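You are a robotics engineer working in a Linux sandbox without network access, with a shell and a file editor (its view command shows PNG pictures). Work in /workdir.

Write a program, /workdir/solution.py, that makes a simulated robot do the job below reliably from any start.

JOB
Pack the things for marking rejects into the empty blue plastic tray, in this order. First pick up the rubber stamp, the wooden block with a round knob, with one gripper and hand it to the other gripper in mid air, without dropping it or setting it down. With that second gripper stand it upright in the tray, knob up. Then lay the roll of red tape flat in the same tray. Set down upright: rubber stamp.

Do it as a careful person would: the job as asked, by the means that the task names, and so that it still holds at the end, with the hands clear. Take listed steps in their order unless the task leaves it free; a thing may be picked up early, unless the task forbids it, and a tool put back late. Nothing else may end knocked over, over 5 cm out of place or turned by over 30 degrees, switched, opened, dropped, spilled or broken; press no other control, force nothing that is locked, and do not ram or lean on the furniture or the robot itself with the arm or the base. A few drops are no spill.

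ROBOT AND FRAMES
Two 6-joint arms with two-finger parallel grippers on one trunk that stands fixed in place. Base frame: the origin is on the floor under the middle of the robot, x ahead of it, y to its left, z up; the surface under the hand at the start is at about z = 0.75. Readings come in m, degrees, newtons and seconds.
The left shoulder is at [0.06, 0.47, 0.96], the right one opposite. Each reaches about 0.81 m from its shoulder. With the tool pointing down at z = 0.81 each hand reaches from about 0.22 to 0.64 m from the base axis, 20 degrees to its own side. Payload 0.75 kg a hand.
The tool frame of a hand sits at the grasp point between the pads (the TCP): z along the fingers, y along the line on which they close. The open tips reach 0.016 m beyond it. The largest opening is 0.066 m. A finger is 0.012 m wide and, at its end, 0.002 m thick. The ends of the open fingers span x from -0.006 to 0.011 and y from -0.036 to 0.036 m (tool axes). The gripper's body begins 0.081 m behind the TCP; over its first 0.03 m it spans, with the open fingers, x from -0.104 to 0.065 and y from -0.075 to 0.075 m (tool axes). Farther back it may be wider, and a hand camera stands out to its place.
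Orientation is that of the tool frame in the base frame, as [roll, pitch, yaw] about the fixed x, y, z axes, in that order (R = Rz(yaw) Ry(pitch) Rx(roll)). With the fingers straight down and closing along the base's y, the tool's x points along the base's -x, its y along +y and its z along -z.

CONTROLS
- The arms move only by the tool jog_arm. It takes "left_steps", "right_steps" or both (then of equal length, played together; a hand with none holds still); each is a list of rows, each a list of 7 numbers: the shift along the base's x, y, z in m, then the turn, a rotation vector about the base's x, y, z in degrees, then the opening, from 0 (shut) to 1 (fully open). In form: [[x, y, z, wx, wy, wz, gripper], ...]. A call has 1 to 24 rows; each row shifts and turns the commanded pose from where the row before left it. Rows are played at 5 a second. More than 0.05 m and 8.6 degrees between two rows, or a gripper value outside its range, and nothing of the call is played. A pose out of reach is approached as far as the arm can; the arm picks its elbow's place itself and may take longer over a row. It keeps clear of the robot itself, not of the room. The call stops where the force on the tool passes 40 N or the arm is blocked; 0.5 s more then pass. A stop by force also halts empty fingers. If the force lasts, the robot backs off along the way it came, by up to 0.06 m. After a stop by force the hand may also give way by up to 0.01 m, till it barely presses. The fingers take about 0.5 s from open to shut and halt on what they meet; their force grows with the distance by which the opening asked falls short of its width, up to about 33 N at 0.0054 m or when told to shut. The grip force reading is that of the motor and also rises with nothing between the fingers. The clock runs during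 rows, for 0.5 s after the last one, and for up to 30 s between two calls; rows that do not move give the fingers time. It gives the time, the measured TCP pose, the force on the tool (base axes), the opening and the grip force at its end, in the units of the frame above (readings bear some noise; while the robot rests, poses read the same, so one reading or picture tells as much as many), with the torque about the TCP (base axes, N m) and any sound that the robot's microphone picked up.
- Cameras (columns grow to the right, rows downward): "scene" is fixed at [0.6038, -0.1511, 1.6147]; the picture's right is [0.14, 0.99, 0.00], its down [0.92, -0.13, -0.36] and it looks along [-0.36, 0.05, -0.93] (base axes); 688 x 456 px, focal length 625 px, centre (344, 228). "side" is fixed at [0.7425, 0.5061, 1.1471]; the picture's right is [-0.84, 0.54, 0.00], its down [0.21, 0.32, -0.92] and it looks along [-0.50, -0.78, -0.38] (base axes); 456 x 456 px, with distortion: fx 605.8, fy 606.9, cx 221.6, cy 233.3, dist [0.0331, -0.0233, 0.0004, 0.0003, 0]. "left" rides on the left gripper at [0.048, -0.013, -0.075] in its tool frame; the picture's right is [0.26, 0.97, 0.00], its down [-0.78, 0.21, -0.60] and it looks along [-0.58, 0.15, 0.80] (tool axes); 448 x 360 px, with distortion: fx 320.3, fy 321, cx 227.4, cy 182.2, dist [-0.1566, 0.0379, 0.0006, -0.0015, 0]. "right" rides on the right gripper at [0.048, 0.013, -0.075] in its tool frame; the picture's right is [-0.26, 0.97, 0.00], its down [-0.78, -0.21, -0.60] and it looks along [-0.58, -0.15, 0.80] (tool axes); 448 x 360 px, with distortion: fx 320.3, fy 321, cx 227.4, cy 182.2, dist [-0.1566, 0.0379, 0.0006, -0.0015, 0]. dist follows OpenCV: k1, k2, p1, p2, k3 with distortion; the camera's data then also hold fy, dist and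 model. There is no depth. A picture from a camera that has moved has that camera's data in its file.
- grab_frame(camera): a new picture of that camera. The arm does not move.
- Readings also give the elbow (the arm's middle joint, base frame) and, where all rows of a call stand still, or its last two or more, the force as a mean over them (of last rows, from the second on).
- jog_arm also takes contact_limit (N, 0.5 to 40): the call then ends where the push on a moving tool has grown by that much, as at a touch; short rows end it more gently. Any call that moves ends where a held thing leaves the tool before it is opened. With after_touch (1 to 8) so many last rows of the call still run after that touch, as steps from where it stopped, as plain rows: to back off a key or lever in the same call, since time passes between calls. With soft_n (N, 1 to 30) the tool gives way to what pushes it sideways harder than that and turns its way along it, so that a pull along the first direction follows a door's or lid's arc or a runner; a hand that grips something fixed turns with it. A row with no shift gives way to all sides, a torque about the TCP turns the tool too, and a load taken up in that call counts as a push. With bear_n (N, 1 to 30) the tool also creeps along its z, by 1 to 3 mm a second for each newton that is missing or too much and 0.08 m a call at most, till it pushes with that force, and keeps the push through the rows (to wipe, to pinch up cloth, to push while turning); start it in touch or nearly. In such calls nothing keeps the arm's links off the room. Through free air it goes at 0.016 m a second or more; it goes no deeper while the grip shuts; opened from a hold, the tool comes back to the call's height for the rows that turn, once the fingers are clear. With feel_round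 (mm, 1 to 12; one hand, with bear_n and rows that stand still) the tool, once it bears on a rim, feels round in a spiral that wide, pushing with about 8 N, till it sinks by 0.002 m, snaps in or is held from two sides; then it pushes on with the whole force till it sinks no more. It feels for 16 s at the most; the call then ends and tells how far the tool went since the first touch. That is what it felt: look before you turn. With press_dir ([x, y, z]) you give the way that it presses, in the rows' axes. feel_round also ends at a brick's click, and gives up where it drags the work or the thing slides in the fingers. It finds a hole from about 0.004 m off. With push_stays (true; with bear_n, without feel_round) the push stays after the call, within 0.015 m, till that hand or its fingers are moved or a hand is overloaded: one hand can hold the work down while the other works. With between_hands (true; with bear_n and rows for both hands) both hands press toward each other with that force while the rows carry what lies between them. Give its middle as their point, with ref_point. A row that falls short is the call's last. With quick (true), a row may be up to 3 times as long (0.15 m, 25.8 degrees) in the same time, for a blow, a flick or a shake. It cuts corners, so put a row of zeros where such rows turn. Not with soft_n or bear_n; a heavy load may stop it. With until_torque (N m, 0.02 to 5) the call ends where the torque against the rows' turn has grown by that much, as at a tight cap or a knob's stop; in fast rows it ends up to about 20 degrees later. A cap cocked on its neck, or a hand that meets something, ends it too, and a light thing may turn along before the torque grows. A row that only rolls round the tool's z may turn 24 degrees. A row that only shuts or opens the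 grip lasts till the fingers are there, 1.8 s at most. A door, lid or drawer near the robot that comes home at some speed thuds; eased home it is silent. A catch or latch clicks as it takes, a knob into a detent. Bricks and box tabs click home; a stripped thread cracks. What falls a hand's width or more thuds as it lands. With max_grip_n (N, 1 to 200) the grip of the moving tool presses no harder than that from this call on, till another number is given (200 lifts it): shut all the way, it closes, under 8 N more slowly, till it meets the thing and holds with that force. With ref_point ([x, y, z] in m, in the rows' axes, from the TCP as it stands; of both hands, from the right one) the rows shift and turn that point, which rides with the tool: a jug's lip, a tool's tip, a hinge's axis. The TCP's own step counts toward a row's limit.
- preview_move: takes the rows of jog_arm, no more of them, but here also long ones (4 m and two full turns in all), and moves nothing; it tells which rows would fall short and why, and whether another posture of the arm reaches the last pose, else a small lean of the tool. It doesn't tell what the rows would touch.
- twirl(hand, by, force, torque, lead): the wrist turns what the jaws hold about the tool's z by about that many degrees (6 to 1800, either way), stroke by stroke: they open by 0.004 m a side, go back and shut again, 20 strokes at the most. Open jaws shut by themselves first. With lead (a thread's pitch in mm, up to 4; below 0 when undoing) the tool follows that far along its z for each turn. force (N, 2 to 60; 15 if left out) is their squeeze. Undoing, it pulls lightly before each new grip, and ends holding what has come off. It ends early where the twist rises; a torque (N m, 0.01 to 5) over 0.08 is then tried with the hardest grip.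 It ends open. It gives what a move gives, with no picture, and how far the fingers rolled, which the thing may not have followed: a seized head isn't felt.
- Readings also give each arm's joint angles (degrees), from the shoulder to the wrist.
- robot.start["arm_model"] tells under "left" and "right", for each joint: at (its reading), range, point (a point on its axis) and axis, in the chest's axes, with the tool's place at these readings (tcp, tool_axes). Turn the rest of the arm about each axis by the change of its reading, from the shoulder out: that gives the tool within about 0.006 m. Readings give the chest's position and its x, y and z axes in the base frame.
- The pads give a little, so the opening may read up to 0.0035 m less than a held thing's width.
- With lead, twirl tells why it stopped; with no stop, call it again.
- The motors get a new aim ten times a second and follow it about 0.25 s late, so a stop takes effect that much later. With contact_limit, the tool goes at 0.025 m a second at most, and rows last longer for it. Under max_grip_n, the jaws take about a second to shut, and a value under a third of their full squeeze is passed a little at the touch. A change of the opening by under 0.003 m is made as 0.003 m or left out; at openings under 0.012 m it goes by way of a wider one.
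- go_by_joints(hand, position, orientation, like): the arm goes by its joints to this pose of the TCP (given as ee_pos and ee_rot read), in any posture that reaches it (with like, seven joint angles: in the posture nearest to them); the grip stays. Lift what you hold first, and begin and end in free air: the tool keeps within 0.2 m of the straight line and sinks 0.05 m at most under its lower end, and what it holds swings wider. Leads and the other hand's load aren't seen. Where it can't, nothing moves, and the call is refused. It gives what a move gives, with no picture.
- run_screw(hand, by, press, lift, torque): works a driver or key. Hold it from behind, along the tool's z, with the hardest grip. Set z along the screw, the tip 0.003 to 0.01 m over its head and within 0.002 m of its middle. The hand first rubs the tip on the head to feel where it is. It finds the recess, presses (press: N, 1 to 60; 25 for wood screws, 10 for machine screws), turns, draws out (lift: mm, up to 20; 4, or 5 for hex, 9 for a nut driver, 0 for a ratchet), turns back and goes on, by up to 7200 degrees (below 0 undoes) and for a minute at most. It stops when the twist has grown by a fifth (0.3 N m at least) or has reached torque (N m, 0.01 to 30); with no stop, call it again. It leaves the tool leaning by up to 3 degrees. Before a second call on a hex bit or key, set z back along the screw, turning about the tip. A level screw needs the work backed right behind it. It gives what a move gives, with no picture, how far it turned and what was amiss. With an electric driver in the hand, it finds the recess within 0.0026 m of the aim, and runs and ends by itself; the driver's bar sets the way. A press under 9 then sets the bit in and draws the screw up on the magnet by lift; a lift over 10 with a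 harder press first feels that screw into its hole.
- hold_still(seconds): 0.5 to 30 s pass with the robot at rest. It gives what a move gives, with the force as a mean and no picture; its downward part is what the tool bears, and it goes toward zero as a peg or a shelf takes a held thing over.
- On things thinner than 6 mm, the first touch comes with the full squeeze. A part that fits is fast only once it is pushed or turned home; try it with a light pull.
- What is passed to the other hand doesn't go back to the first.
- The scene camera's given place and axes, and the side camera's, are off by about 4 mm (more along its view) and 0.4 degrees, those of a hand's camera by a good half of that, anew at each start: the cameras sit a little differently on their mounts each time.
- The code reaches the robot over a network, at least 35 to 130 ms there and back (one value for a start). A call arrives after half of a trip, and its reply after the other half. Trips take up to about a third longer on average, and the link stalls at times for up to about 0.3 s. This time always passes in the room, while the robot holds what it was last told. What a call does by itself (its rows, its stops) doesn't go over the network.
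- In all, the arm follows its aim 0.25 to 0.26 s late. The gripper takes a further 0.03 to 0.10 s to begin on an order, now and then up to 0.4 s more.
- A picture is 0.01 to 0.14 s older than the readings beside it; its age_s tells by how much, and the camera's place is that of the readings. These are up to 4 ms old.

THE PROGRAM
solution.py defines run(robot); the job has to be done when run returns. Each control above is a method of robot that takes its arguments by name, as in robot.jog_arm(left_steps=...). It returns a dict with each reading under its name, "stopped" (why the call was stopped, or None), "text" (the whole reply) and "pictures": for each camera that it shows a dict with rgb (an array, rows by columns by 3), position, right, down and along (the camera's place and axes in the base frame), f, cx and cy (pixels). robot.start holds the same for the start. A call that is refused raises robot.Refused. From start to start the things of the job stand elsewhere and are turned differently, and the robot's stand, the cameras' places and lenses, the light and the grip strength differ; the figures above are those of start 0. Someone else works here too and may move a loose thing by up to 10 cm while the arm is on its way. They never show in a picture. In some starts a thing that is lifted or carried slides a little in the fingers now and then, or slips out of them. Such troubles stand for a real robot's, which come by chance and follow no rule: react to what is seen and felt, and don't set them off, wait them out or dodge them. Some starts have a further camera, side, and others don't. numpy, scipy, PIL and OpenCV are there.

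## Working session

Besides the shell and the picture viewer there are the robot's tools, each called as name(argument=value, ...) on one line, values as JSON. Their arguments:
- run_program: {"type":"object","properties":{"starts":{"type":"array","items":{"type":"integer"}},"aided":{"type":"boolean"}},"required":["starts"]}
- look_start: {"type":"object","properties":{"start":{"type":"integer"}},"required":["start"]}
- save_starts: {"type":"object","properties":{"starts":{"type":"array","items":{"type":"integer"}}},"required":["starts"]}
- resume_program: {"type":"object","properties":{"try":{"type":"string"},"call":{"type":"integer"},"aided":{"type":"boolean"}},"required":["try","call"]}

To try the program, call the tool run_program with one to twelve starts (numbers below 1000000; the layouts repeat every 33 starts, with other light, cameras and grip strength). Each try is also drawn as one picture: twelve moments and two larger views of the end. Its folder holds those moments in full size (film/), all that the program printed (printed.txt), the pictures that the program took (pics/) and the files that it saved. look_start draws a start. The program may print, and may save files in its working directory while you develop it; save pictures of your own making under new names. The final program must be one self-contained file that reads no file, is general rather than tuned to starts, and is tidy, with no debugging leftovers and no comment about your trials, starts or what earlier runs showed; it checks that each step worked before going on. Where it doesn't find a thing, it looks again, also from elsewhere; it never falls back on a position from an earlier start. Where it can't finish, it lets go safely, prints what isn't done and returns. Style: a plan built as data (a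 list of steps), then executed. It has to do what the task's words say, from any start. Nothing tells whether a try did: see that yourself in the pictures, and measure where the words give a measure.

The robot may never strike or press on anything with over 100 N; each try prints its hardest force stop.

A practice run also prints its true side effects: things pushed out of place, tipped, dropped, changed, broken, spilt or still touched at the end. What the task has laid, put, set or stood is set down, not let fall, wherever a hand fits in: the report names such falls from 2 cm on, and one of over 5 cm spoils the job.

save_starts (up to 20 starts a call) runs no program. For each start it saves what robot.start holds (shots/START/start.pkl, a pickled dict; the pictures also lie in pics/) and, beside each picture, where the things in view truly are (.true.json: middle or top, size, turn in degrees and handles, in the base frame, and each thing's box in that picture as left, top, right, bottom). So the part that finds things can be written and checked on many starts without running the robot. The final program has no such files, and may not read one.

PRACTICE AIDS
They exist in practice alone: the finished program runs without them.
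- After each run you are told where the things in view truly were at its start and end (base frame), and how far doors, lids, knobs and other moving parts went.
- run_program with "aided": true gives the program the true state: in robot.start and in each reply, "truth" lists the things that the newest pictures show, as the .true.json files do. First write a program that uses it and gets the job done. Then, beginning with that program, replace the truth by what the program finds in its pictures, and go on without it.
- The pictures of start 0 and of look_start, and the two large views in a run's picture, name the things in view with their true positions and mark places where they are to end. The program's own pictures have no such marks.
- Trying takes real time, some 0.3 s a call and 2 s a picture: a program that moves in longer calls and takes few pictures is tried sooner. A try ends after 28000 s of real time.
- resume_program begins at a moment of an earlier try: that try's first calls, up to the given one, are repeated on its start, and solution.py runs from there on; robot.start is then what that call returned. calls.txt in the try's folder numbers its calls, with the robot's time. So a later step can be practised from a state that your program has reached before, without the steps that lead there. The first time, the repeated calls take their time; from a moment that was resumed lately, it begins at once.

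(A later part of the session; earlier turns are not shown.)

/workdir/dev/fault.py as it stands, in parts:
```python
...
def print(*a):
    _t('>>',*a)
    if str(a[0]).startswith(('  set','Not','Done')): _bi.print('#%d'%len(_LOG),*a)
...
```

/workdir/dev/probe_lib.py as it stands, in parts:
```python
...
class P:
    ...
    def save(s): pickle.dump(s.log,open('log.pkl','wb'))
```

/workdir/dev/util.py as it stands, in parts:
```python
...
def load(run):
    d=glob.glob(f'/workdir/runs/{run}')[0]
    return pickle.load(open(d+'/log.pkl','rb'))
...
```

run_program(starts=[851338,846698,691966,431254,499055,384638,563323,987704,34445,645422,121125,591864])

```text
start 851338: the program ran to its end; ended at 253 s after 163 calls; force stops 0; side effects: none; picture: runs/021_start851338/film.png
truly, at the start (base frame, m): rubber stamp middle [0.509, -0.226, 0.789], turned -138.0 degrees; finished goods tray middle [0.517, -0.064, 0.765], turned -135.0 degrees; insulating tape middle [0.397, -0.238, 0.759], turned -119.0 degrees; flux cleaner spray trigger middle [0.594, -0.296, 0.93], turned to -0.0 degrees (shut 0.0, open 20.0); flux cleaner spray middle [0.573, -0.318, 0.862], turned -135.0 degrees; scouring sponge middle [0.29, -0.262, 0.766]; ink pad middle [0.452, -0.396, 0.758], turned -135.0 degrees; lot card middle [0.375, -0.148, 0.75], turned -135.0 degrees; battery tester switch middle [0.602, 0.064, 0.789], turned to -24.0 degrees (shut -24.0, open 24.0); soldering station plug middle [0.424, -0.028, 0.668], turned -135.0 degrees; battery tester plug middle [0.695, -0.186, 0.764], turned -135.0 degrees; battery tester cord middle [0.668, -0.024, 0.758]; battery tester middle [0.675, 0.123, 0.773], turned -120.0 degrees; battery tester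 spring contact middle [0.695, 0.109, 0.79], slid to -0.0 (shut 0.0, open 0.006)
truly, at the end (base frame, m): rubber stamp middle [0.529, -0.035, 0.791], turned -33.0 degrees; finished goods tray middle [0.517, -0.063, 0.765], turned -135.0 degrees; insulating tape middle [0.545, -0.108, 0.762], turned -77.0 degrees; scouring sponge middle [0.29, -0.262, 0.766]; flux cleaner spray trigger middle [0.594, -0.296, 0.93], turned to -0.0 degrees (shut 0.0, open 20.0); ink pad middle [0.452, -0.396, 0.758], turned -135.0 degrees; flux cleaner spray middle [0.573, -0.318, 0.862], turned -135.0 degrees; lot card middle [0.375, -0.148, 0.75], turned -135.0 degrees
truly, parts that move: flux cleaner spray trigger turns from 0 (shut) to 20 (open) degrees: -0 at the start, -0 to -0 on the way, -0 at the end; battery tester switch turns from -24 (shut) to 24 (open) degrees: -24 at the start, -24 to -24 on the way, -24 at the end; battery tester spring contact slides from 0 (shut) to 6 (open) mm: -0 at the start, -0 to -0 on the way, -0 at the end
find the things on the bench
pick up the stamp with the right hand
hand the stamp to the left hand
stand the stamp in the tray
pick up the tape
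lay the tape in the tray
Done: the stamp stands in the tray and the tape lies beside it.

start 846698: the program ran to its end; ended at 248 s after 162 calls; force stops 0; side effects: none; picture: runs/021_start846698/film.png
truly, at the start (base frame, m): rubber stamp middle [0.602, -0.109, 0.789], turned 12.0 degrees; finished goods tray middle [0.552, 0.042, 0.765], turned -135.0 degrees; insulating tape middle [0.522, -0.157, 0.759], turned 8.0 degrees; scouring sponge middle [0.325, -0.155, 0.766]; lot card middle [0.41, -0.042, 0.75], turned -135.0 degrees; flux cleaner spray trigger middle [0.63, -0.19, 0.93], turned to -0.0 degrees (shut 0.0, open 20.0); soldering station plug middle [0.459, 0.079, 0.668], turned -135.0 degrees; ink pad middle [0.488, -0.29, 0.758], turned -135.0 degrees; flux cleaner spray middle [0.608, -0.212, 0.862], turned -135.0 degrees; battery tester switch middle [0.637, 0.17, 0.789], turned to -24.0 degrees (shut -24.0, open 24.0); battery tester cord middle [0.704, 0.082, 0.758]
truly, at the end (base frame, m): rubber stamp middle [0.582, 0.005, 0.791], turned 126.0 degrees; finished goods tray middle [0.553, 0.042, 0.765], turned -135.0 degrees; insulating tape middle [0.51, 0.048, 0.762], turned 49.0 degrees; scouring sponge middle [0.325, -0.155, 0.766]; ink pad middle [0.488, -0.29, 0.758], turned -135.0 degrees; flux cleaner spray trigger middle [0.63, -0.19, 0.93], turned to -0.0 degrees (shut 0.0, open 20.0); flux cleaner spray middle [0.608, -0.212, 0.862], turned -135.0 degrees; battery tester switch middle [0.637, 0.17, 0.789], turned to -24.0 degrees (shut -24.0, open 24.0)
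truly, parts that move: flux cleaner spray trigger turns from 0 (shut) to 20 (open) degrees: -0 at the start, -0 to -0 on the way, -0 at the end; battery tester switch turns from -24 (shut) to 24 (open) degrees: -24 at the start, -24 to -24 on the way, -24 at the end; battery tester spring contact slides from 0 (shut) to 6 (open) mm: -0 at the start, -0 to -0 on the way, -0 at the end
find the things on the bench
pick up the stamp with the right hand
hand the stamp to the left hand
stand the stamp in the tray
pick up the tape
lay the tape in the tray
Done: the stamp stands in the tray and the tape lies beside it.

start 691966: the program ran to its end; ended at 262 s after 166 calls; force stops 0; side effects: none; picture: runs/021_start691966/film.png
truly, at the start (base frame, m): rubber stamp middle [0.602, -0.111, 0.789], turned -116.0 degrees; finished goods tray middle [0.509, 0.033, 0.765], turned 57.0 degrees; insulating tape middle [0.467, -0.141, 0.759], turned 32.0 degrees; battery tester switch middle [0.602, 0.135, 0.789], turned to -24.0 degrees (shut -24.0, open 24.0); scouring sponge middle [0.29, -0.191, 0.766]; lot card middle [0.375, -0.078, 0.75], turned -135.0 degrees; flux cleaner spray trigger middle [0.594, -0.226, 0.93], turned to -0.0 degrees (shut 0.0, open 20.0); soldering station plug middle [0.424, 0.043, 0.668], turned -135.0 degrees; flux cleaner spray middle [0.573, -0.247, 0.862], turned -135.0 degrees; ink pad middle [0.452, -0.325, 0.758], turned -135.0 degrees; battery tester middle [0.675, 0.193, 0.773], turned -120.0 degrees; battery tester spring contact middle [0.695, 0.18, 0.79], slid to -0.0 (shut 0.0, open 0.006); battery tester cord middle [0.669, 0.047, 0.757]; yellow torch cover middle [0.794, 0.04, 0.81], turned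 133.0 degrees
truly, at the end (base frame, m): rubber stamp middle [0.568, 0.02, 0.791], turned -7.0 degrees; finished goods tray middle [0.509, 0.033, 0.765], turned 57.0 degrees; insulating tape middle [0.471, 0.037, 0.762], turned 58.0 degrees; scouring sponge middle [0.29, -0.191, 0.766]; ink pad middle [0.452, -0.325, 0.758], turned -135.0 degrees; flux cleaner spray trigger middle [0.594, -0.226, 0.93], turned to -0.0 degrees (shut 0.0, open 20.0); flux cleaner spray middle [0.573, -0.247, 0.862], turned -135.0 degrees; lot card middle [0.375, -0.078, 0.75], turned -135.0 degrees; battery tester switch middle [0.602, 0.135, 0.789], turned to -24.0 degrees (shut -24.0, open 24.0)
truly, parts that move: battery tester switch turns from -24 (shut) to 24 (open) degrees: -24 at the start, -24 to -24 on the way, -24 at the end; flux cleaner spray trigger turns from 0 (shut) to 20 (open) degrees: -0 at the start, -0 to -0 on the way, -0 at the end; battery tester spring contact slides from 0 (shut) to 6 (open) mm: -0 at the start, -0 to -0 on the way, -0 at the end
find the things on the bench
pick up the stamp with the right hand
hand the stamp to the left hand
stand the stamp in the tray
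pick up the tape
lay the tape in the tray
Done: the stamp stands in the tray and the tape lies beside it.

start 431254: the program ran to its end; ended at 267 s after 180 calls; force stops 0; side effects: none; picture: runs/021_start431254/film.png
truly, at the start (base frame, m): rubber stamp middle [0.555, -0.111, 0.789], turned -25.0 degrees; finished goods tray middle [0.545, 0.068, 0.765], turned -133.0 degrees; insulating tape middle [0.428, -0.128, 0.759], turned -135.0 degrees; flux cleaner spray trigger middle [0.63, -0.19, 0.93], turned to -0.0 degrees (shut 0.0, open 20.0); flux cleaner spray middle [0.608, -0.212, 0.862], turned -135.0 degrees; ink pad middle [0.488, -0.29, 0.758], turned -135.0 degrees; scouring sponge middle [0.325, -0.156, 0.766]; lot card middle [0.41, -0.042, 0.75], turned -135.0 degrees; soldering station plug middle [0.459, 0.078, 0.668], turned -135.0 degrees; battery tester switch middle [0.638, 0.17, 0.789], turned to -24.0 degrees (shut -24.0, open 24.0); battery tester middle [0.711, 0.228, 0.773], turned -120.0 degrees; battery tester cord middle [0.704, 0.083, 0.759]; battery tester spring contact middle [0.731, 0.215, 0.79], slid to -0.0 (shut 0.0, open 0.006); battery tester plug middle [0.731, -0.08, 0.764], turned -135.0 degrees
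truly, at the end (base frame, m): rubber stamp middle [0.588, 0.044, 0.791], turned 159.0 degrees; finished goods tray middle [0.546, 0.068, 0.765], turned -133.0 degrees; insulating tape middle [0.5, 0.083, 0.762], turned -147.0 degrees; scouring sponge middle [0.325, -0.156, 0.766]; ink pad middle [0.488, -0.29, 0.758], turned -135.0 degrees; flux cleaner spray trigger middle [0.63, -0.19, 0.93], turned to -0.0 degrees (shut 0.0, open 20.0); flux cleaner spray middle [0.608, -0.212, 0.862], turned -135.0 degrees; battery tester switch middle [0.638, 0.17, 0.789], turned to -24.0 degrees (shut -24.0, open 24.0)
truly, parts that move: flux cleaner spray trigger turns from 0 (shut) to 20 (open) degrees: -0 at the start, -0 to -0 on the way, -0 at the end; battery tester switch turns from -24 (shut) to 24 (open) degrees: -24 at the start, -24 to -24 on the way, -24 at the end; battery tester spring contact slides from 0 (shut) to 6 (open) mm: -0 at the start, -0 to -0 on the way, -0 at the end
find the things on the bench
pick up the stamp with the right hand
hand the stamp to the left hand
stand the stamp in the tray
pick up the tape
lay the tape in the tray
Done: the stamp stands in the tray and the tape lies beside it.

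start 499055: the program ran to its end; ended at 307 s after 188 calls; force stops 0; side effects: none; picture: runs/021_start499055/film.png
truly, at the start (base frame, m): rubber stamp middle [0.578, -0.152, 0.789], turned -140.0 degrees; finished goods tray middle [0.517, 0.028, 0.765], turned -131.0 degrees; insulating tape middle [0.443, -0.142, 0.759], turned 49.0 degrees; scouring sponge middle [0.29, -0.191, 0.766]; lot card middle [0.375, -0.078, 0.75], turned -135.0 degrees; flux cleaner spray trigger middle [0.594, -0.226, 0.93], turned to -0.0 degrees (shut 0.0, open 20.0); soldering station plug middle [0.424, 0.043, 0.668], turned -135.0 degrees; battery tester switch middle [0.602, 0.135, 0.789], turned to -24.0 degrees (shut -24.0, open 24.0); flux cleaner spray middle [0.573, -0.247, 0.862], turned -135.0 degrees; ink pad middle [0.452, -0.325, 0.758], turned -135.0 degrees; battery tester cord middle [0.668, 0.048, 0.758]; battery tester middle [0.675, 0.193, 0.773], turned -120.0 degrees; battery tester spring contact middle [0.695, 0.18, 0.79], slid to -0.0 (shut 0.0, open 0.006)
truly, at the end (base frame, m): rubber stamp middle [0.569, 0.009, 0.791], turned -28.0 degrees; finished goods tray middle [0.517, 0.028, 0.765], turned -132.0 degrees; insulating tape middle [0.486, 0.031, 0.762], turned 73.0 degrees; scouring sponge middle [0.29, -0.191, 0.766]; ink pad middle [0.452, -0.325, 0.758], turned -135.0 degrees; flux cleaner spray trigger middle [0.594, -0.226, 0.93], turned to -0.0 degrees (shut 0.0, open 20.0); flux cleaner spray middle [0.573, -0.247, 0.862], turned -135.0 degrees; lot card middle [0.375, -0.078, 0.75], turned -135.0 degrees; battery tester switch middle [0.602, 0.135, 0.789], turned to -24.0 degrees (shut -24.0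, open 24.0)
truly, parts that move: flux cleaner spray trigger turns from 0 (shut) to 20 (open) degrees: -0 at the start, -0 to -0 on the way, -0 at the end; battery tester switch turns from -24 (shut) to 24 (open) degrees: -24 at the start, -24 to -24 on the way, -24 at the end; battery tester spring contact slides from 0 (shut) to 6 (open) mm: -0 at the start, -0 to -0 on the way, -0 at the end
find the things on the bench
pick up the stamp with the right hand
hand the stamp to the left hand
stand the stamp in the tray
pick up the tape
  setback: the tape is not where it was
find the things on the bench
pick up the tape
lay the tape in the tray
Done: the stamp stands in the tray and the tape lies beside it.

start 384638: the program ran to its end; ended at 249 s after 161 calls; force stops 0; side effects: none; picture: runs/021_start384638/film.png
truly, at the start (base frame, m): rubber stamp middle [0.518, -0.182, 0.789], turned -146.0 degrees; finished goods tray middle [0.477, -0.007, 0.765], turned 61.0 degrees; insulating tape middle [0.389, -0.191, 0.759], turned -135.0 degrees; flux cleaner spray trigger middle [0.559, -0.261, 0.93], turned to -0.0 degrees (shut 0.0, open 20.0); flux cleaner spray middle [0.537, -0.283, 0.862], turned -135.0 degrees; ink pad middle [0.417, -0.36, 0.758], turned -135.0 degrees; scouring sponge middle [0.255, -0.226, 0.766]; battery tester switch middle [0.567, 0.099, 0.789], turned to -24.0 degrees (shut -24.0, open 24.0); lot card middle [0.339, -0.113, 0.75], turned -135.0 degrees; soldering station plug middle [0.388, 0.008, 0.668], turned -135.0 degrees; battery tester cord middle [0.633, 0.011, 0.758]; battery tester middle [0.64, 0.158, 0.773], turned -120.0 degrees; battery tester spring contact middle [0.66, 0.145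, 0.79], slid to -0.0 (shut 0.0, open 0.006); battery tester plug middle [0.66, -0.151, 0.764], turned -135.0 degrees
truly, at the end (base frame, m): rubber stamp middle [0.527, -0.007, 0.791], turned -24.0 degrees; finished goods tray middle [0.477, -0.007, 0.765], turned 61.0 degrees; insulating tape middle [0.44, 0.002, 0.762], turned -118.0 degrees; flux cleaner spray trigger middle [0.559, -0.261, 0.93], turned to -0.0 degrees (shut 0.0, open 20.0); scouring sponge middle [0.255, -0.226, 0.766]; ink pad middle [0.417, -0.36, 0.758], turned -135.0 degrees; flux cleaner spray middle [0.537, -0.283, 0.862], turned -135.0 degrees; lot card middle [0.339, -0.113, 0.75], turned -135.0 degrees; battery tester switch middle [0.567, 0.099, 0.789], turned to -24.0 degrees (shut -24.0, open 24.0)
truly, parts that move: flux cleaner spray trigger turns from 0 (shut) to 20 (open) degrees: -0 at the start, -0 to -0 on the way, -0 at the end; battery tester switch turns from -24 (shut) to 24 (open) degrees: -24 at the start, -24 to -24 on the way, -24 at the end; battery tester spring contact slides from 0 (shut) to 6 (open) mm: -0 at the start, -0 to -0 on the way, -0 at the end
find the things on the bench
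pick up the stamp with the right hand
hand the stamp to the left hand
stand the stamp in the tray
pick up the tape
lay the tape in the tray
Done: the stamp stands in the tray and the tape lies beside it.

start 563323: the program ran to its end; ended at 256 s after 163 calls; force stops 0; side effects: none; picture: runs/021_start563323/film.png
truly, at the start (base frame, m): rubber stamp middle [0.599, -0.197, 0.789], turned -32.0 degrees; finished goods tray middle [0.482, -0.028, 0.765], turned -135.0 degrees; insulating tape middle [0.484, -0.199, 0.759], turned -136.0 degrees; flux cleaner spray trigger middle [0.559, -0.261, 0.93], turned to -0.0 degrees (shut 0.0, open 20.0); flux cleaner spray middle [0.537, -0.283, 0.862], turned -135.0 degrees; ink pad middle [0.417, -0.36, 0.758], turned -135.0 degrees; scouring sponge middle [0.255, -0.226, 0.766]; lot card middle [0.339, -0.113, 0.75], turned -135.0 degrees; battery tester switch middle [0.567, 0.099, 0.789], turned to -24.0 degrees (shut -24.0, open 24.0); soldering station plug middle [0.388, 0.008, 0.668], turned -135.0 degrees; battery tester plug middle [0.66, -0.151, 0.764], turned -135.0 degrees; battery tester cord middle [0.633, 0.011, 0.758]; battery tester spring contact middle [0.66, 0.145, 0.79], slid to -0.0 (shut 0.0, open 0.006); battery tester middle [0.64, 0.158, 0.773], turned -120.0 degrees
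truly, at the end (base frame, m): rubber stamp middle [0.531, -0.049, 0.791], turned 147.0 degrees; finished goods tray middle [0.483, -0.029, 0.765], turned -135.0 degrees; insulating tape middle [0.455, -0.008, 0.762], turned -124.0 degrees; flux cleaner spray trigger middle [0.559, -0.261, 0.93], turned to -0.0 degrees (shut 0.0, open 20.0); scouring sponge middle [0.255, -0.226, 0.766]; ink pad middle [0.417, -0.36, 0.758], turned -135.0 degrees; flux cleaner spray middle [0.537, -0.283, 0.862], turned -135.0 degrees; lot card middle [0.339, -0.113, 0.75], turned -135.0 degrees; battery tester switch middle [0.567, 0.099, 0.789], turned to -24.0 degrees (shut -24.0, open 24.0)
truly, parts that move: flux cleaner spray trigger turns from 0 (shut) to 20 (open) degrees: -0 at the start, -0 to -0 on the way, -0 at the end; battery tester switch turns from -24 (shut) to 24 (open) degrees: -24 at the start, -24 to -24 on the way, -24 at the end; battery tester spring contact slides from 0 (shut) to 6 (open) mm: -0 at the start, -0 to -0 on the way, -0 at the end
find the things on the bench
pick up the stamp with the right hand
hand the stamp to the left hand
stand the stamp in the tray
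pick up the tape
lay the tape in the tray
Done: the stamp stands in the tray and the tape lies beside it.

start 987704: the program ran to its end; ended at 253 s after 163 calls; force stops 0; side effects: none; picture: runs/021_start987704/film.png
truly, at the start (base frame, m): rubber stamp middle [0.598, -0.102, 0.789], turned 41.0 degrees; finished goods tray middle [0.529, 0.036, 0.765], turned 51.0 degrees; insulating tape middle [0.451, -0.14, 0.759], turned 3.0 degrees; lot card middle [0.375, -0.078, 0.75], turned -135.0 degrees; battery tester switch middle [0.602, 0.135, 0.789], turned to -24.0 degrees (shut -24.0, open 24.0); soldering station plug middle [0.424, 0.043, 0.668], turned -135.0 degrees; scouring sponge middle [0.29, -0.191, 0.766]; top tool cabinet drawer middle [0.354, -1.132, 0.872], slid to 0.0 (shut 0.0, open 0.375); battery tester middle [0.675, 0.193, 0.773], turned -120.0 degrees; battery tester cord middle [0.669, 0.047, 0.758]; battery tester spring contact middle [0.695, 0.18, 0.79], slid to -0.0 (shut 0.0, open 0.006); flux cleaner spray trigger middle [0.594, -0.226, 0.93], turned to -0.0 degrees (shut 0.0, open 20.0)
truly, at the end (base frame, m): rubber stamp middle [0.569, 0.001, 0.791], turned 123.0 degrees; finished goods tray middle [0.53, 0.037, 0.765], turned 51.0 degrees; insulating tape middle [0.498, 0.043, 0.762], turned 17.0 degrees; scouring sponge middle [0.29, -0.191, 0.766]; ink pad middle [0.452, -0.325, 0.758], turned -135.0 degrees; flux cleaner spray trigger middle [0.594, -0.226, 0.93], turned to -0.0 degrees (shut 0.0, open 20.0); flux cleaner spray middle [0.573, -0.247, 0.862], turned -135.0 degrees; lot card middle [0.375, -0.078, 0.75], turned -135.0 degrees; battery tester switch middle [0.602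, 0.135, 0.789], turned to -24.0 degrees (shut -24.0, open 24.0)
truly, parts that move: battery tester switch turns from -24 (shut) to 24 (open) degrees: -24 at the start, -24 to -24 on the way, -24 at the end; top tool cabinet drawer slides from 0 (shut) to 375 (open) mm: 0 at the start, 0 to 0 on the way, 0 at the end; battery tester spring contact slides from 0 (shut) to 6 (open) mm: -0 at the start, -0 to -0 on the way, -0 at the end; flux cleaner spray trigger turns from 0 (shut) to 20 (open) degrees: -0 at the start, -0 to -0 on the way, -0 at the end
find the things on the bench
pick up the stamp with the right hand
hand the stamp to the left hand
stand the stamp in the tray
pick up the tape
lay the tape in the tray
Done: the stamp stands in the tray and the tape lies beside it.

start 34445: the program ran to its end; ended at 322 s after 217 calls; force stops 0; side effects: none; picture: runs/021_start34445/film.png
truly, at the start (base frame, m): rubber stamp middle [0.553, -0.211, 0.789], turned 61.0 degrees; finished goods tray middle [0.552, -0.028, 0.765], turned -135.0 degrees; insulating tape middle [0.445, -0.19, 0.759], turned 136.0 degrees; flux cleaner spray trigger middle [0.63, -0.261, 0.93], turned to -0.0 degrees (shut 0.0, open 20.0); flux cleaner spray middle [0.608, -0.283, 0.862], turned -135.0 degrees; scouring sponge middle [0.325, -0.226, 0.766]; ink pad middle [0.488, -0.36, 0.758], turned -135.0 degrees; lot card middle [0.41, -0.113, 0.75], turned -135.0 degrees; soldering station plug middle [0.459, 0.008, 0.668], turned -135.0 degrees; battery tester switch middle [0.638, 0.099, 0.789], turned to -24.0 degrees (shut -24.0, open 24.0); battery tester plug middle [0.731, -0.151, 0.764], turned -135.0 degrees; battery tester cord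 middle [0.704, 0.011, 0.758]; battery tester middle [0.711, 0.158, 0.773], turned -120.0 degrees
truly, at the end (base frame, m): rubber stamp middle [0.563, 0.004, 0.791], turned -34.0 degrees; finished goods tray middle [0.552, -0.029, 0.765], turned -135.0 degrees; insulating tape middle [0.576, -0.076, 0.762], turned 160.0 degrees; scouring sponge middle [0.325, -0.226, 0.766]; ink pad middle [0.488, -0.36, 0.758], turned -135.0 degrees; flux cleaner spray trigger middle [0.63, -0.261, 0.93], turned to -0.0 degrees (shut 0.0, open 20.0); flux cleaner spray middle [0.608, -0.283, 0.862], turned -135.0 degrees; lot card middle [0.41, -0.113, 0.75], turned -135.0 degrees
truly, parts that move: flux cleaner spray trigger turns from 0 (shut) to 20 (open) degrees: -0 at the start, -0 to -0 on the way, -0 at the end; battery tester switch turns from -24 (shut) to 24 (open) degrees: -24 at the start, -24 to -24 on the way, -24 at the end; battery tester spring contact slides from 0 (shut) to 6 (open) mm: -0 at the start, -0 to -0 on the way, -0 at the end
find the things on the bench
pick up the stamp with the right hand
hand the stamp to the left hand
  setback: the left arm fell short of its goal
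find the things on the bench
hand the stamp to the left hand
stand the stamp in the tray
pick up the tape
lay the tape in the tray
Done: the stamp stands in the tray and the tape lies beside it.

start 645422: the program ran to its end; ended at 317 s after 194 calls; force stops 0; side effects: none; picture: runs/021_start645422/film.png
truly, at the start (base frame, m): rubber stamp middle [0.566, -0.164, 0.789], turned 105.0 degrees; finished goods tray middle [0.46, 0.002, 0.765], turned -130.0 degrees; insulating tape middle [0.424, -0.146, 0.759], turned 117.0 degrees; flux cleaner spray trigger middle [0.559, -0.261, 0.93], turned to -0.0 degrees (shut 0.0, open 20.0); battery tester switch middle [0.567, 0.099, 0.789], turned to -24.0 degrees (shut -24.0, open 24.0); flux cleaner spray middle [0.537, -0.283, 0.862], turned -135.0 degrees; lot card middle [0.339, -0.113, 0.75], turned -135.0 degrees; scouring sponge middle [0.255, -0.226, 0.766]; ink pad middle [0.417, -0.36, 0.758], turned -135.0 degrees; battery tester middle [0.64, 0.158, 0.773], turned -120.0 degrees; battery tester spring contact middle [0.66, 0.145, 0.79], slid to -0.0 (shut 0.0, open 0.006); battery tester cord middle [0.633, 0.011, 0.757]; battery tester plug middle [0.66, -0.151, 0.764], turned -135.0 degrees; yellow torch cover middle [0.759, 0.005, 0.81], turned 133.0 degrees; yellow torch cover middle [0.755, -0.001, 0.799], turned 133.0 degrees; yellow torch cover middle [0.751, -0.008, 0.789], turned 133.0 degrees
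truly, at the end (base frame, m): rubber stamp middle [0.504, -0.011, 0.791], turned -22.0 degrees; finished goods tray middle [0.46, 0.002, 0.765], turned -130.0 degrees; insulating tape middle [0.425, 0.021, 0.762], turned 153.0 degrees; flux cleaner spray trigger middle [0.559, -0.261, 0.93], turned to -0.0 degrees (shut 0.0, open 20.0); scouring sponge middle [0.255, -0.226, 0.766]; ink pad middle [0.417, -0.36, 0.758], turned -135.0 degrees; flux cleaner spray middle [0.537, -0.283, 0.862], turned -135.0 degrees; lot card middle [0.339, -0.113, 0.75], turned -135.0 degrees; battery tester switch middle [0.567, 0.099, 0.789], turned to -24.0 degrees (shut -24.0, open 24.0)
truly, parts that move: flux cleaner spray trigger turns from 0 (shut) to 20 (open) degrees: -0 at the start, -0 to -0 on the way, -0 at the end; battery tester switch turns from -24 (shut) to 24 (open) degrees: -24 at the start, -24 to -24 on the way, -24 at the end; battery tester spring contact slides from 0 (shut) to 6 (open) mm: -0 at the start, -0 to -0 on the way, -0 at the end
find the things on the bench
pick up the stamp with the right hand
hand the stamp to the left hand
stand the stamp in the tray
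pick up the tape
  setback: the tape is not where it was
find the things on the bench
pick up the tape
lay the tape in the tray
Done: the stamp stands in the tray and the tape lies beside it.

start 121125: the program ran to its end; ended at 269 s after 175 calls; force stops 0; side effects: none; picture: runs/021_start121125/film.png
truly, at the start (base frame, m): rubber stamp middle [0.561, -0.138, 0.789], turned -71.0 degrees; finished goods tray middle [0.577, 0.045, 0.765], turned -123.0 degrees; insulating tape middle [0.443, -0.159, 0.759], turned -137.0 degrees; scouring sponge middle [0.325, -0.155, 0.766]; flux cleaner spray trigger middle [0.63, -0.19, 0.93], turned to -0.0 degrees (shut 0.0, open 20.0); flux cleaner spray middle [0.608, -0.212, 0.862], turned -135.0 degrees; ink pad middle [0.488, -0.29, 0.758], turned -135.0 degrees; lot card middle [0.41, -0.042, 0.75], turned -135.0 degrees; soldering station plug middle [0.459, 0.079, 0.668], turned -135.0 degrees
truly, at the end (base frame, m): rubber stamp middle [0.607, 0.003, 0.791], turned 142.0 degrees; finished goods tray middle [0.577, 0.045, 0.765], turned -123.0 degrees; insulating tape middle [0.536, 0.05, 0.762], turned -86.0 degrees; scouring sponge middle [0.325, -0.155, 0.766]; ink pad middle [0.488, -0.29, 0.758], turned -135.0 degrees; flux cleaner spray trigger middle [0.63, -0.19, 0.93], turned to -0.0 degrees (shut 0.0, open 20.0); flux cleaner spray middle [0.608, -0.212, 0.862], turned -135.0 degrees; battery tester switch middle [0.637, 0.17, 0.789], turned to -24.0 degrees (shut -24.0, open 24.0)
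truly, parts that move: flux cleaner spray trigger turns from 0 (shut) to 20 (open) degrees: -0 at the start, -0 to -0 on the way, -0 at the end; battery tester switch turns from -24 (shut) to 24 (open) degrees: -24 at the start, -24 to -24 on the way, -24 at the end
find the things on the bench
pick up the stamp with the right hand
hand the stamp to the left hand
stand the stamp in the tray
pick up the tape
lay the tape in the tray
Done: the stamp stands in the tray and the tape lies beside it.

start 591864: the program ran to its end; ended at 247 s after 171 calls; force stops 0; side effects: none; picture: runs/021_start591864/film.png
truly, at the start (base frame, m): rubber stamp middle [0.515, -0.247, 0.789], turned -150.0 degrees; finished goods tray middle [0.502, -0.04, 0.765], turned 32.0 degrees; insulating tape middle [0.45, -0.197, 0.759], turned 164.0 degrees; flux cleaner spray trigger middle [0.594, -0.297, 0.93], turned to -0.0 degrees (shut 0.0, open 20.0); flux cleaner spray middle [0.573, -0.318, 0.862], turned -135.0 degrees; scouring sponge middle [0.29, -0.262, 0.766]; ink pad middle [0.452, -0.396, 0.758], turned -135.0 degrees; lot card middle [0.375, -0.148, 0.75], turned -135.0 degrees; soldering station plug middle [0.424, -0.028, 0.668], turned -135.0 degrees; battery tester switch middle [0.602, 0.064, 0.789], turned to -24.0 degrees (shut -24.0, open 24.0)
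truly, at the end (base frame, m): rubber stamp middle [0.529, -0.079, 0.791], turned -53.0 degrees; finished goods tray middle [0.502, -0.04, 0.765], turned 32.0 degrees; insulating tape middle [0.478, -0.01, 0.762], turned 167.0 degrees; scouring sponge middle [0.29, -0.262, 0.766]; flux cleaner spray trigger middle [0.594, -0.297, 0.93], turned to -0.0 degrees (shut 0.0, open 20.0); ink pad middle [0.452, -0.396, 0.758], turned -135.0 degrees; flux cleaner spray middle [0.573, -0.318, 0.862], turned -135.0 degrees; lot card middle [0.375, -0.148, 0.75], turned -135.0 degrees
truly, parts that move: flux cleaner spray trigger turns from 0 (shut) to 20 (open) degrees: -0 at the start, -0 to -0 on the way, -0 at the end; battery tester switch turns from -24 (shut) to 24 (open) degrees: -24 at the start, -24 to -24 on the way, -24 at the end; battery tester spring contact slides from 0 (shut) to 6 (open) mm: -0 at the start, -0 to -0 on the way, -0 at the end
find the things on the bench
pick up the stamp with the right hand
hand the stamp to the left hand
stand the stamp in the tray
pick up the tape
lay the tape in the tray
Done: the stamp stands in the tray and the tape lies beside it.
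```

```bash
cd /workdir/runs/021_start34445; ls . film pics | head -100; sed -n 40,125p calls.txt | cut -c1-220
```

```text
.:
calls.txt
film
film.png
pics
printed.txt
solution.py

film:
00_0s.png
01_24s.png
02_46s.png
03_71s.png
04_96s.png
05_126s.png
06_160s.png
07_189s.png
08_228s.png
09_258s.png
10_291s.png
11_322s.png

pics:
000_left.json
000_left.png
000_right.json
000_right.png
000_scene.json
000_scene.png
000_side.json
000_side.png
010_scene.json
010_scene.png
013_scene.json
013_scene.png
016_right.json
016_right.png
019_right.json
019_right.png
024_right.json
024_right.png
028_right.json
028_right.png
038_right.json
038_right.png
040_right.json
040_right.png
048_right.json
048_right.png
053_left.json
053_left.png
056_left.json
056_left.png
060_left.json
060_left.png
064_left.json
064_left.png
087_scene.json
087_scene.png
089_right.json
089_right.png
094_right.json
094_right.png
099_left.json
099_left.png
102_left.json
102_left.png
105_left.json
105_left.png
110_left.json
110_left.png
131_scene.json
131_scene.png
133_left.json
133_left.png
138_left.json
138_left.png
139_scene.json
139_scene.png
145_scene.json
145_scene.png
147_left.json
147_left.png
161_scene.json
161_scene.png
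176_scene.json
176_scene.png
180_scene.json
180_scene.png
182_right.json
182_right.png
186_right.json
186_right.png
189_right.json
189_right.png
192_right.json
192_right.png
201_right.json
201_right.png
202_scene.json
40 64.6 s grab_frame
41 66.4 s jog_arm
42 71.4 s jog_arm
43 72.2 s jog_arm
44 72.2 s grab_frame
45 74.3 s jog_arm
46 75.0 s jog_arm
47 75.1 s grab_frame
48 76.9 s jog_arm
49 77.7 s jog_arm
50 77.7 s grab_frame
51 79.4 s jog_arm
52 80.1 s jog_arm
53 80.9 s jog_arm
54 81.0 s grab_frame
55 81.8 s jog_arm
56 82.8 s jog_arm
57 83.5 s jog_arm
58 84.6 s hold_still
59 85.6 s hold_still
60 87.0 s jog_arm
61 88.0 s jog_arm
62 88.8 s jog_arm
63 90.9 s jog_arm
64 96.2 s jog_arm
65 97.0 s jog_arm
66 102.7 s jog_arm
67 103.5 s jog_arm
68 104.3 s jog_arm
69 109.7 s jog_arm
70 110.4 s jog_arm
71 111.3 s jog_arm
72 111.4 s grab_frame
73 115.8 s jog_arm
74 115.9 s grab_frame
75 126.2 s jog_arm
76 127.1 s jog_arm
77 127.9 s jog_arm
78 128.0 s grab_frame
79 129.7 s jog_arm
80 135.0 s jog_arm
81 135.8 s jog_arm
82 135.9 s grab_frame
83 137.9 s jog_arm
84 138.6 s jog_arm
85 138.7 s grab_frame
86 140.3 s jog_arm
87 141.1 s jog_arm
88 141.2 s grab_frame
89 142.9 s jog_arm
90 143.7 s jog_arm
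91 144.4 s jog_arm
92 144.5 s grab_frame
93 145.4 s jog_arm
94 146.2 s jog_arm
95 147.0 s jog_arm
96 147.8 s jog_arm
97 148.7 s jog_arm
98 149.6 s jog_arm
99 150.4 s jog_arm
100 151.9 s jog_arm
101 153.3 s jog_arm
102 154.9 s jog_arm
103 156.8 s jog_arm
104 158.6 s jog_arm
105 159.3 s jog_arm
106 160.1 s jog_arm
107 160.9 s jog_arm
108 166.2 s jog_arm
109 167.0 s jog_arm
110 167.8 s jog_arm
111 168.0 s grab_frame
112 172.1 s jog_arm
113 172.2 s grab_frame
114 182.8 s jog_arm
115 183.8 s jog_arm
116 184.6 s jog_arm
117 184.6 s grab_frame
118 185.2 s grab_frame
119 186.1 s jog_arm
120 186.8 s jog_arm
121 187.6 s jog_arm
122 188.4 s jog_arm
123 189.1 s jog_arm
124 189.2 s grab_frame
125 193.4 s jog_arm
```

View /workdir/runs/021_start34445/film.png

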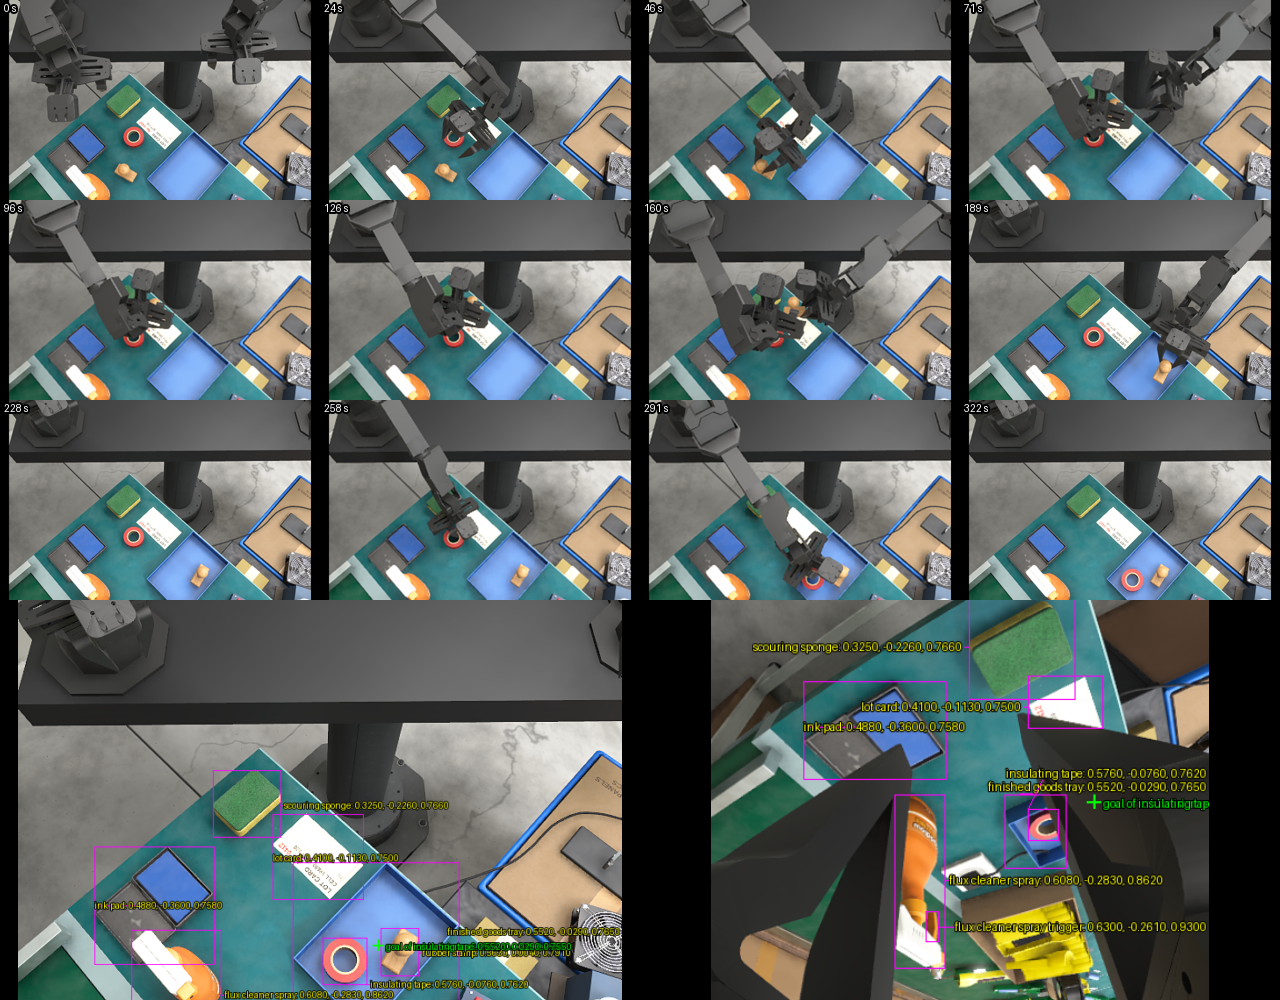

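```bash
cd /workdir/runs/021_start34445; python - <<'EOF'
import json,numpy as np
from PIL import Image
names=['053_left','056_left','060_left','064_left','099_left','102_left','105_left','110_left']
W=Image.new('RGB',(448*4,720))
for i,n in enumerate(names):
    W.paste(Image.open('pics/'+n+'.png'),(448*(i%4),360*(i//4)))
    j=json.load(open('pics/'+n+'.json')); print(n,{k:(np.round(v,4).tolist() if k in('position','along') else '') for k,v in j.items() if k in('position','along')})
print(j.keys())
W.save('/workdir/dev/a.png')
EOF
head -5 calls.txt
```

```text
053_left {'position': [0.3653, 0.0541, 0.9264], 'along': [0.1894, -0.9625, -0.1943]}
056_left {'position': [0.3767, 0.017, 0.9176], 'along': [0.2126, -0.9486, -0.2343]}
060_left {'position': [0.3789, 0.0019, 0.8964], 'along': [0.216, -0.9474, -0.2361]}
064_left {'position': [0.3827, -0.0144, 0.8773], 'along': [0.2158, -0.9489, -0.2301]}
099_left {'position': [0.3641, 0.0515, 0.9282], 'along': [0.1702, -0.9663, -0.1931]}
102_left {'position': [0.3754, 0.0157, 0.9196], 'along': [0.1942, -0.954, -0.2283]}
105_left {'position': [0.3763, -0.0003, 0.8975], 'along': [0.1987, -0.9518, -0.2339]}
110_left {'position': [0.3802, -0.0181, 0.8803], 'along': [0.2018, -0.9505, -0.2363]}
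dict_keys(['position', 'right', 'down', 'along', 'f', 'cx', 'cy', 'fy', 'dist', 'model', 'age_s'])
1 1.1 s jog_arm
2 1.9 s jog_arm
3 2.7 s jog_arm
4 5.5 s jog_arm
5 6.2 s jog_arm
```

View /workdir/dev/a.png

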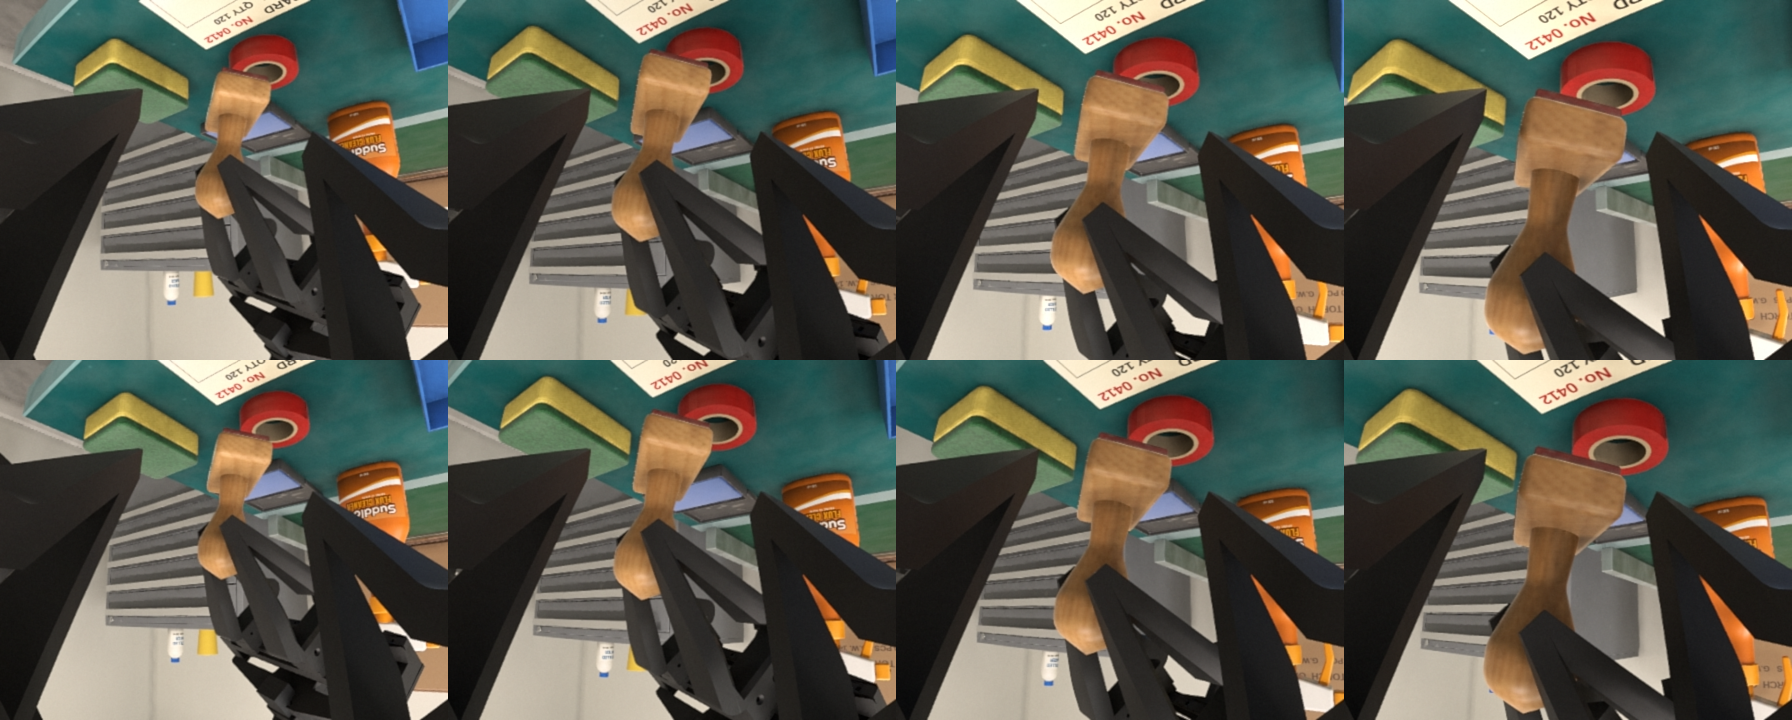

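```bash
cd /workdir; cp solution.py dev/clean_021.py; cat > solution.py <<'EOF'
def run(robot):
    s=robot.start
    print({k:s[k] for k in s if k.startswith('left') or k in('stopped','clock')})
    print(s.get('text'))
EOF
```

```text
(no output)
```

resume_program(try="021_start34445", call=53)

```text
start 34445: the program ran to its end; ended at 81 s after 0 calls; force stops 0; side effects: stamp is still touched; picture: runs/022_start34445/film.png
truly, at the start (base frame, m): rubber stamp middle [0.553, -0.211, 0.789], turned 61.0 degrees; finished goods tray middle [0.552, -0.028, 0.765], turned -135.0 degrees; insulating tape middle [0.445, -0.19, 0.759], turned 136.0 degrees; flux cleaner spray trigger middle [0.63, -0.261, 0.93], turned to -0.0 degrees (shut 0.0, open 20.0); flux cleaner spray middle [0.608, -0.283, 0.862], turned -135.0 degrees; scouring sponge middle [0.325, -0.226, 0.766]; ink pad middle [0.488, -0.36, 0.758], turned -135.0 degrees; lot card middle [0.41, -0.113, 0.75], turned -135.0 degrees; soldering station plug middle [0.459, 0.008, 0.668], turned -135.0 degrees; battery tester switch middle [0.638, 0.099, 0.789], turned to -24.0 degrees (shut -24.0, open 24.0); battery tester plug middle [0.731, -0.151, 0.764], turned -135.0 degrees; battery tester cord middle [0.704, 0.011, 0.758]; battery tester middle [0.711, 0.158, 0.773], turned -120.0 degrees
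truly, at the end (base frame, m): rubber stamp middle [0.396, -0.123, 0.868], turned -90.0 degrees; finished goods tray middle [0.552, -0.028, 0.765], turned -135.0 degrees; insulating tape middle [0.445, -0.19, 0.759], turned 136.0 degrees; lot card middle [0.41, -0.113, 0.75], turned -135.0 degrees; scouring sponge middle [0.325, -0.226, 0.766]; soldering station plug middle [0.459, 0.008, 0.668], turned -135.0 degrees; flux cleaner spray middle [0.608, -0.283, 0.862], turned -135.0 degrees; ink pad middle [0.488, -0.36, 0.758], turned -135.0 degrees; flux cleaner spray trigger middle [0.63, -0.261, 0.93], turned to -0.0 degrees (shut 0.0, open 20.0); battery tester switch middle [0.638, 0.099, 0.789], turned to -24.0 degrees (shut -24.0, open 24.0); battery tester cord middle [0.704, 0.011, 0.758]; battery tester plug middle [0.731, -0.151, 0.764], turned -135.0 degrees; battery tester middle [0.711, 0.158, 0.773], turned -120.0 degrees; battery tester spring contact middle [0.731, 0.145, 0.79], slid to -0.0 (shut 0.0, open 0.006); yellow torch cover middle [0.814, -0.021, 0.767], turned 134.0 degrees; yellow torch cover middle [0.818, -0.015, 0.778], turned 134.0 degrees
truly, parts that move: flux cleaner spray trigger turns from 0 (shut) to 20 (open) degrees: -0 at the start, -0 to -0 on the way, -0 at the end; battery tester switch turns from -24 (shut) to 24 (open) degrees: -24 at the start, -24 to -24 on the way, -24 at the end; battery tester spring contact slides from 0 (shut) to 6 (open) mm: -0 at the start, -0 to -0 on the way, -0 at the end
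{'stopped': None, 'clock': 80.9, 'left_ee_pos': [0.4017, -0.098, 0.8522], 'left_ee_rot': [167.8, 38.4, 83.7], 'left_ft_force': [-14.6, 20.3, 2.5], 'left_mean force': [-14.1, 20.15, 1.95], 'left_torque': [-0.27, -0.16, 0.15], 'left_opening': 0.0559, 'left_grip_force': 0.0, 'left_joint angles': [54.8, 48.2, 0.0, 63.4, 26.2, 33.4, -54.7], 'left_elbow': [0.212, 0.2548, 1.1159], "left joints allow a turn about the tool's z of": [120.0, -230.0]}
clock: 80.9
left_ee_pos: [0.4017, -0.098, 0.8522]
left_ee_rot: [167.8, 38.4, 83.7]
left_ft_force: [-14.6, 20.3, 2.5]
left_mean force: [-14.1, 20.15, 1.95]
left_torque: [-0.27, -0.16, 0.15]
left_opening: 0.0559
left_grip_force: 0.0
left_joint angles: [54.8, 48.2, 0.0, 63.4, 26.2, 33.4, -54.7]
left_elbow: [0.212, 0.2548, 1.1159]
right_ee_pos: [0.3879, -0.1219, 0.8794]
right_ee_rot: [-174.1, 38.8, -16.1]
right_ft_force: [2.6, 0.7, 0.3]
right_mean force: [2.86, 1.49, -0.31]
right_torque: [-0.02, 0.16, 0.04]
right_opening: 0.0278
right_grip_force: 25.5
right_joint angles: [33.6, 43.3, 0.0, 66.9, 32.8, 92.1, -133.6]
right_elbow: [0.267, -0.3321, 1.138]
left joints allow a turn about the tool's z of: [120.0, -230.0]
chest position: [0.0001, -0.0002, 0.96]
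chest axes: [[1.0, 0.0, 0.0], [0.0, 1.0, 0.0], [0.0, 0.0, 1.0]]
```

resume_program(try="021_start34445", call=55)

```text
start 34445: the program ran to its end; ended at 82 s after 0 calls; force stops 0; side effects: stamp is still touched; picture: runs/023_start34445/film.png
truly, at the start (base frame, m): rubber stamp middle [0.553, -0.211, 0.789], turned 61.0 degrees; finished goods tray middle [0.552, -0.028, 0.765], turned -135.0 degrees; insulating tape middle [0.445, -0.19, 0.759], turned 136.0 degrees; flux cleaner spray trigger middle [0.63, -0.261, 0.93], turned to -0.0 degrees (shut 0.0, open 20.0); flux cleaner spray middle [0.608, -0.283, 0.862], turned -135.0 degrees; scouring sponge middle [0.325, -0.226, 0.766]; ink pad middle [0.488, -0.36, 0.758], turned -135.0 degrees; lot card middle [0.41, -0.113, 0.75], turned -135.0 degrees; soldering station plug middle [0.459, 0.008, 0.668], turned -135.0 degrees; battery tester switch middle [0.638, 0.099, 0.789], turned to -24.0 degrees (shut -24.0, open 24.0); battery tester plug middle [0.731, -0.151, 0.764], turned -135.0 degrees; battery tester cord middle [0.704, 0.011, 0.758]; battery tester middle [0.711, 0.158, 0.773], turned -120.0 degrees
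truly, at the end (base frame, m): rubber stamp middle [0.396, -0.123, 0.868], turned -90.0 degrees; finished goods tray middle [0.552, -0.028, 0.765], turned -135.0 degrees; insulating tape middle [0.445, -0.19, 0.759], turned 136.0 degrees; lot card middle [0.41, -0.113, 0.75], turned -135.0 degrees; scouring sponge middle [0.325, -0.226, 0.766]; flux cleaner spray middle [0.608, -0.283, 0.862], turned -135.0 degrees; ink pad middle [0.488, -0.36, 0.758], turned -135.0 degrees; flux cleaner spray trigger middle [0.63, -0.261, 0.93], turned to -0.0 degrees (shut 0.0, open 20.0); battery tester switch middle [0.638, 0.099, 0.789], turned to -24.0 degrees (shut -24.0, open 24.0); battery tester cord middle [0.704, 0.011, 0.758]; battery tester plug middle [0.731, -0.151, 0.764], turned -135.0 degrees; battery tester middle [0.711, 0.158, 0.773], turned -120.0 degrees
truly, parts that move: flux cleaner spray trigger turns from 0 (shut) to 20 (open) degrees: -0 at the start, -0 to -0 on the way, -0 at the end; battery tester switch turns from -24 (shut) to 24 (open) degrees: -24 at the start, -24 to -24 on the way, -24 at the end
{'stopped': None, 'clock': 81.8, 'left_ee_pos': [0.4015, -0.0983, 0.8523], 'left_ee_rot': [167.7, 38.4, 83.5], 'left_ft_force': [4.1, -5.9, 4.6], 'left_torque': [0.33, 0.18, -0.2], 'left_opening': 0.0559, 'left_grip_force': 0.1, 'left_joint angles': [54.8, 48.2, 0.0, 63.4, 26.3, 33.5, -55.0], 'left_elbow': [0.212, 0.2549, 1.116], "left joints allow a turn about the tool's z of": [120.0, -230.0]}
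clock: 81.8
left_ee_pos: [0.4015, -0.0983, 0.8523]
left_ee_rot: [167.7, 38.4, 83.5]
left_ft_force: [4.1, -5.9, 4.6]
left_torque: [0.33, 0.18, -0.2]
left_opening: 0.0559
left_grip_force: 0.1
left_joint angles: [54.8, 48.2, 0.0, 63.4, 26.3, 33.5, -55.0]
left_elbow: [0.212, 0.2549, 1.116]
right_ee_pos: [0.388, -0.122, 0.8794]
right_ee_rot: [-174.1, 38.8, -16.1]
right_ft_force: [2.4, 1.6, -0.6]
right_torque: [-0.02, 0.1, 0.04]
right_opening: 0.0278
right_grip_force: 24.9
right_joint angles: [33.6, 43.3, 0.0, 66.9, 32.8, 92.1, -133.6]
right_elbow: [0.2669, -0.3319, 1.1379]
left joints allow a turn about the tool's z of: [120.0, -230.0]
chest position: [0.0001, -0.0002, 0.96]
chest axes: [[1.0, 0.0, 0.0], [0.0, 1.0, 0.0], [0.0, 0.0, 1.0]]
```

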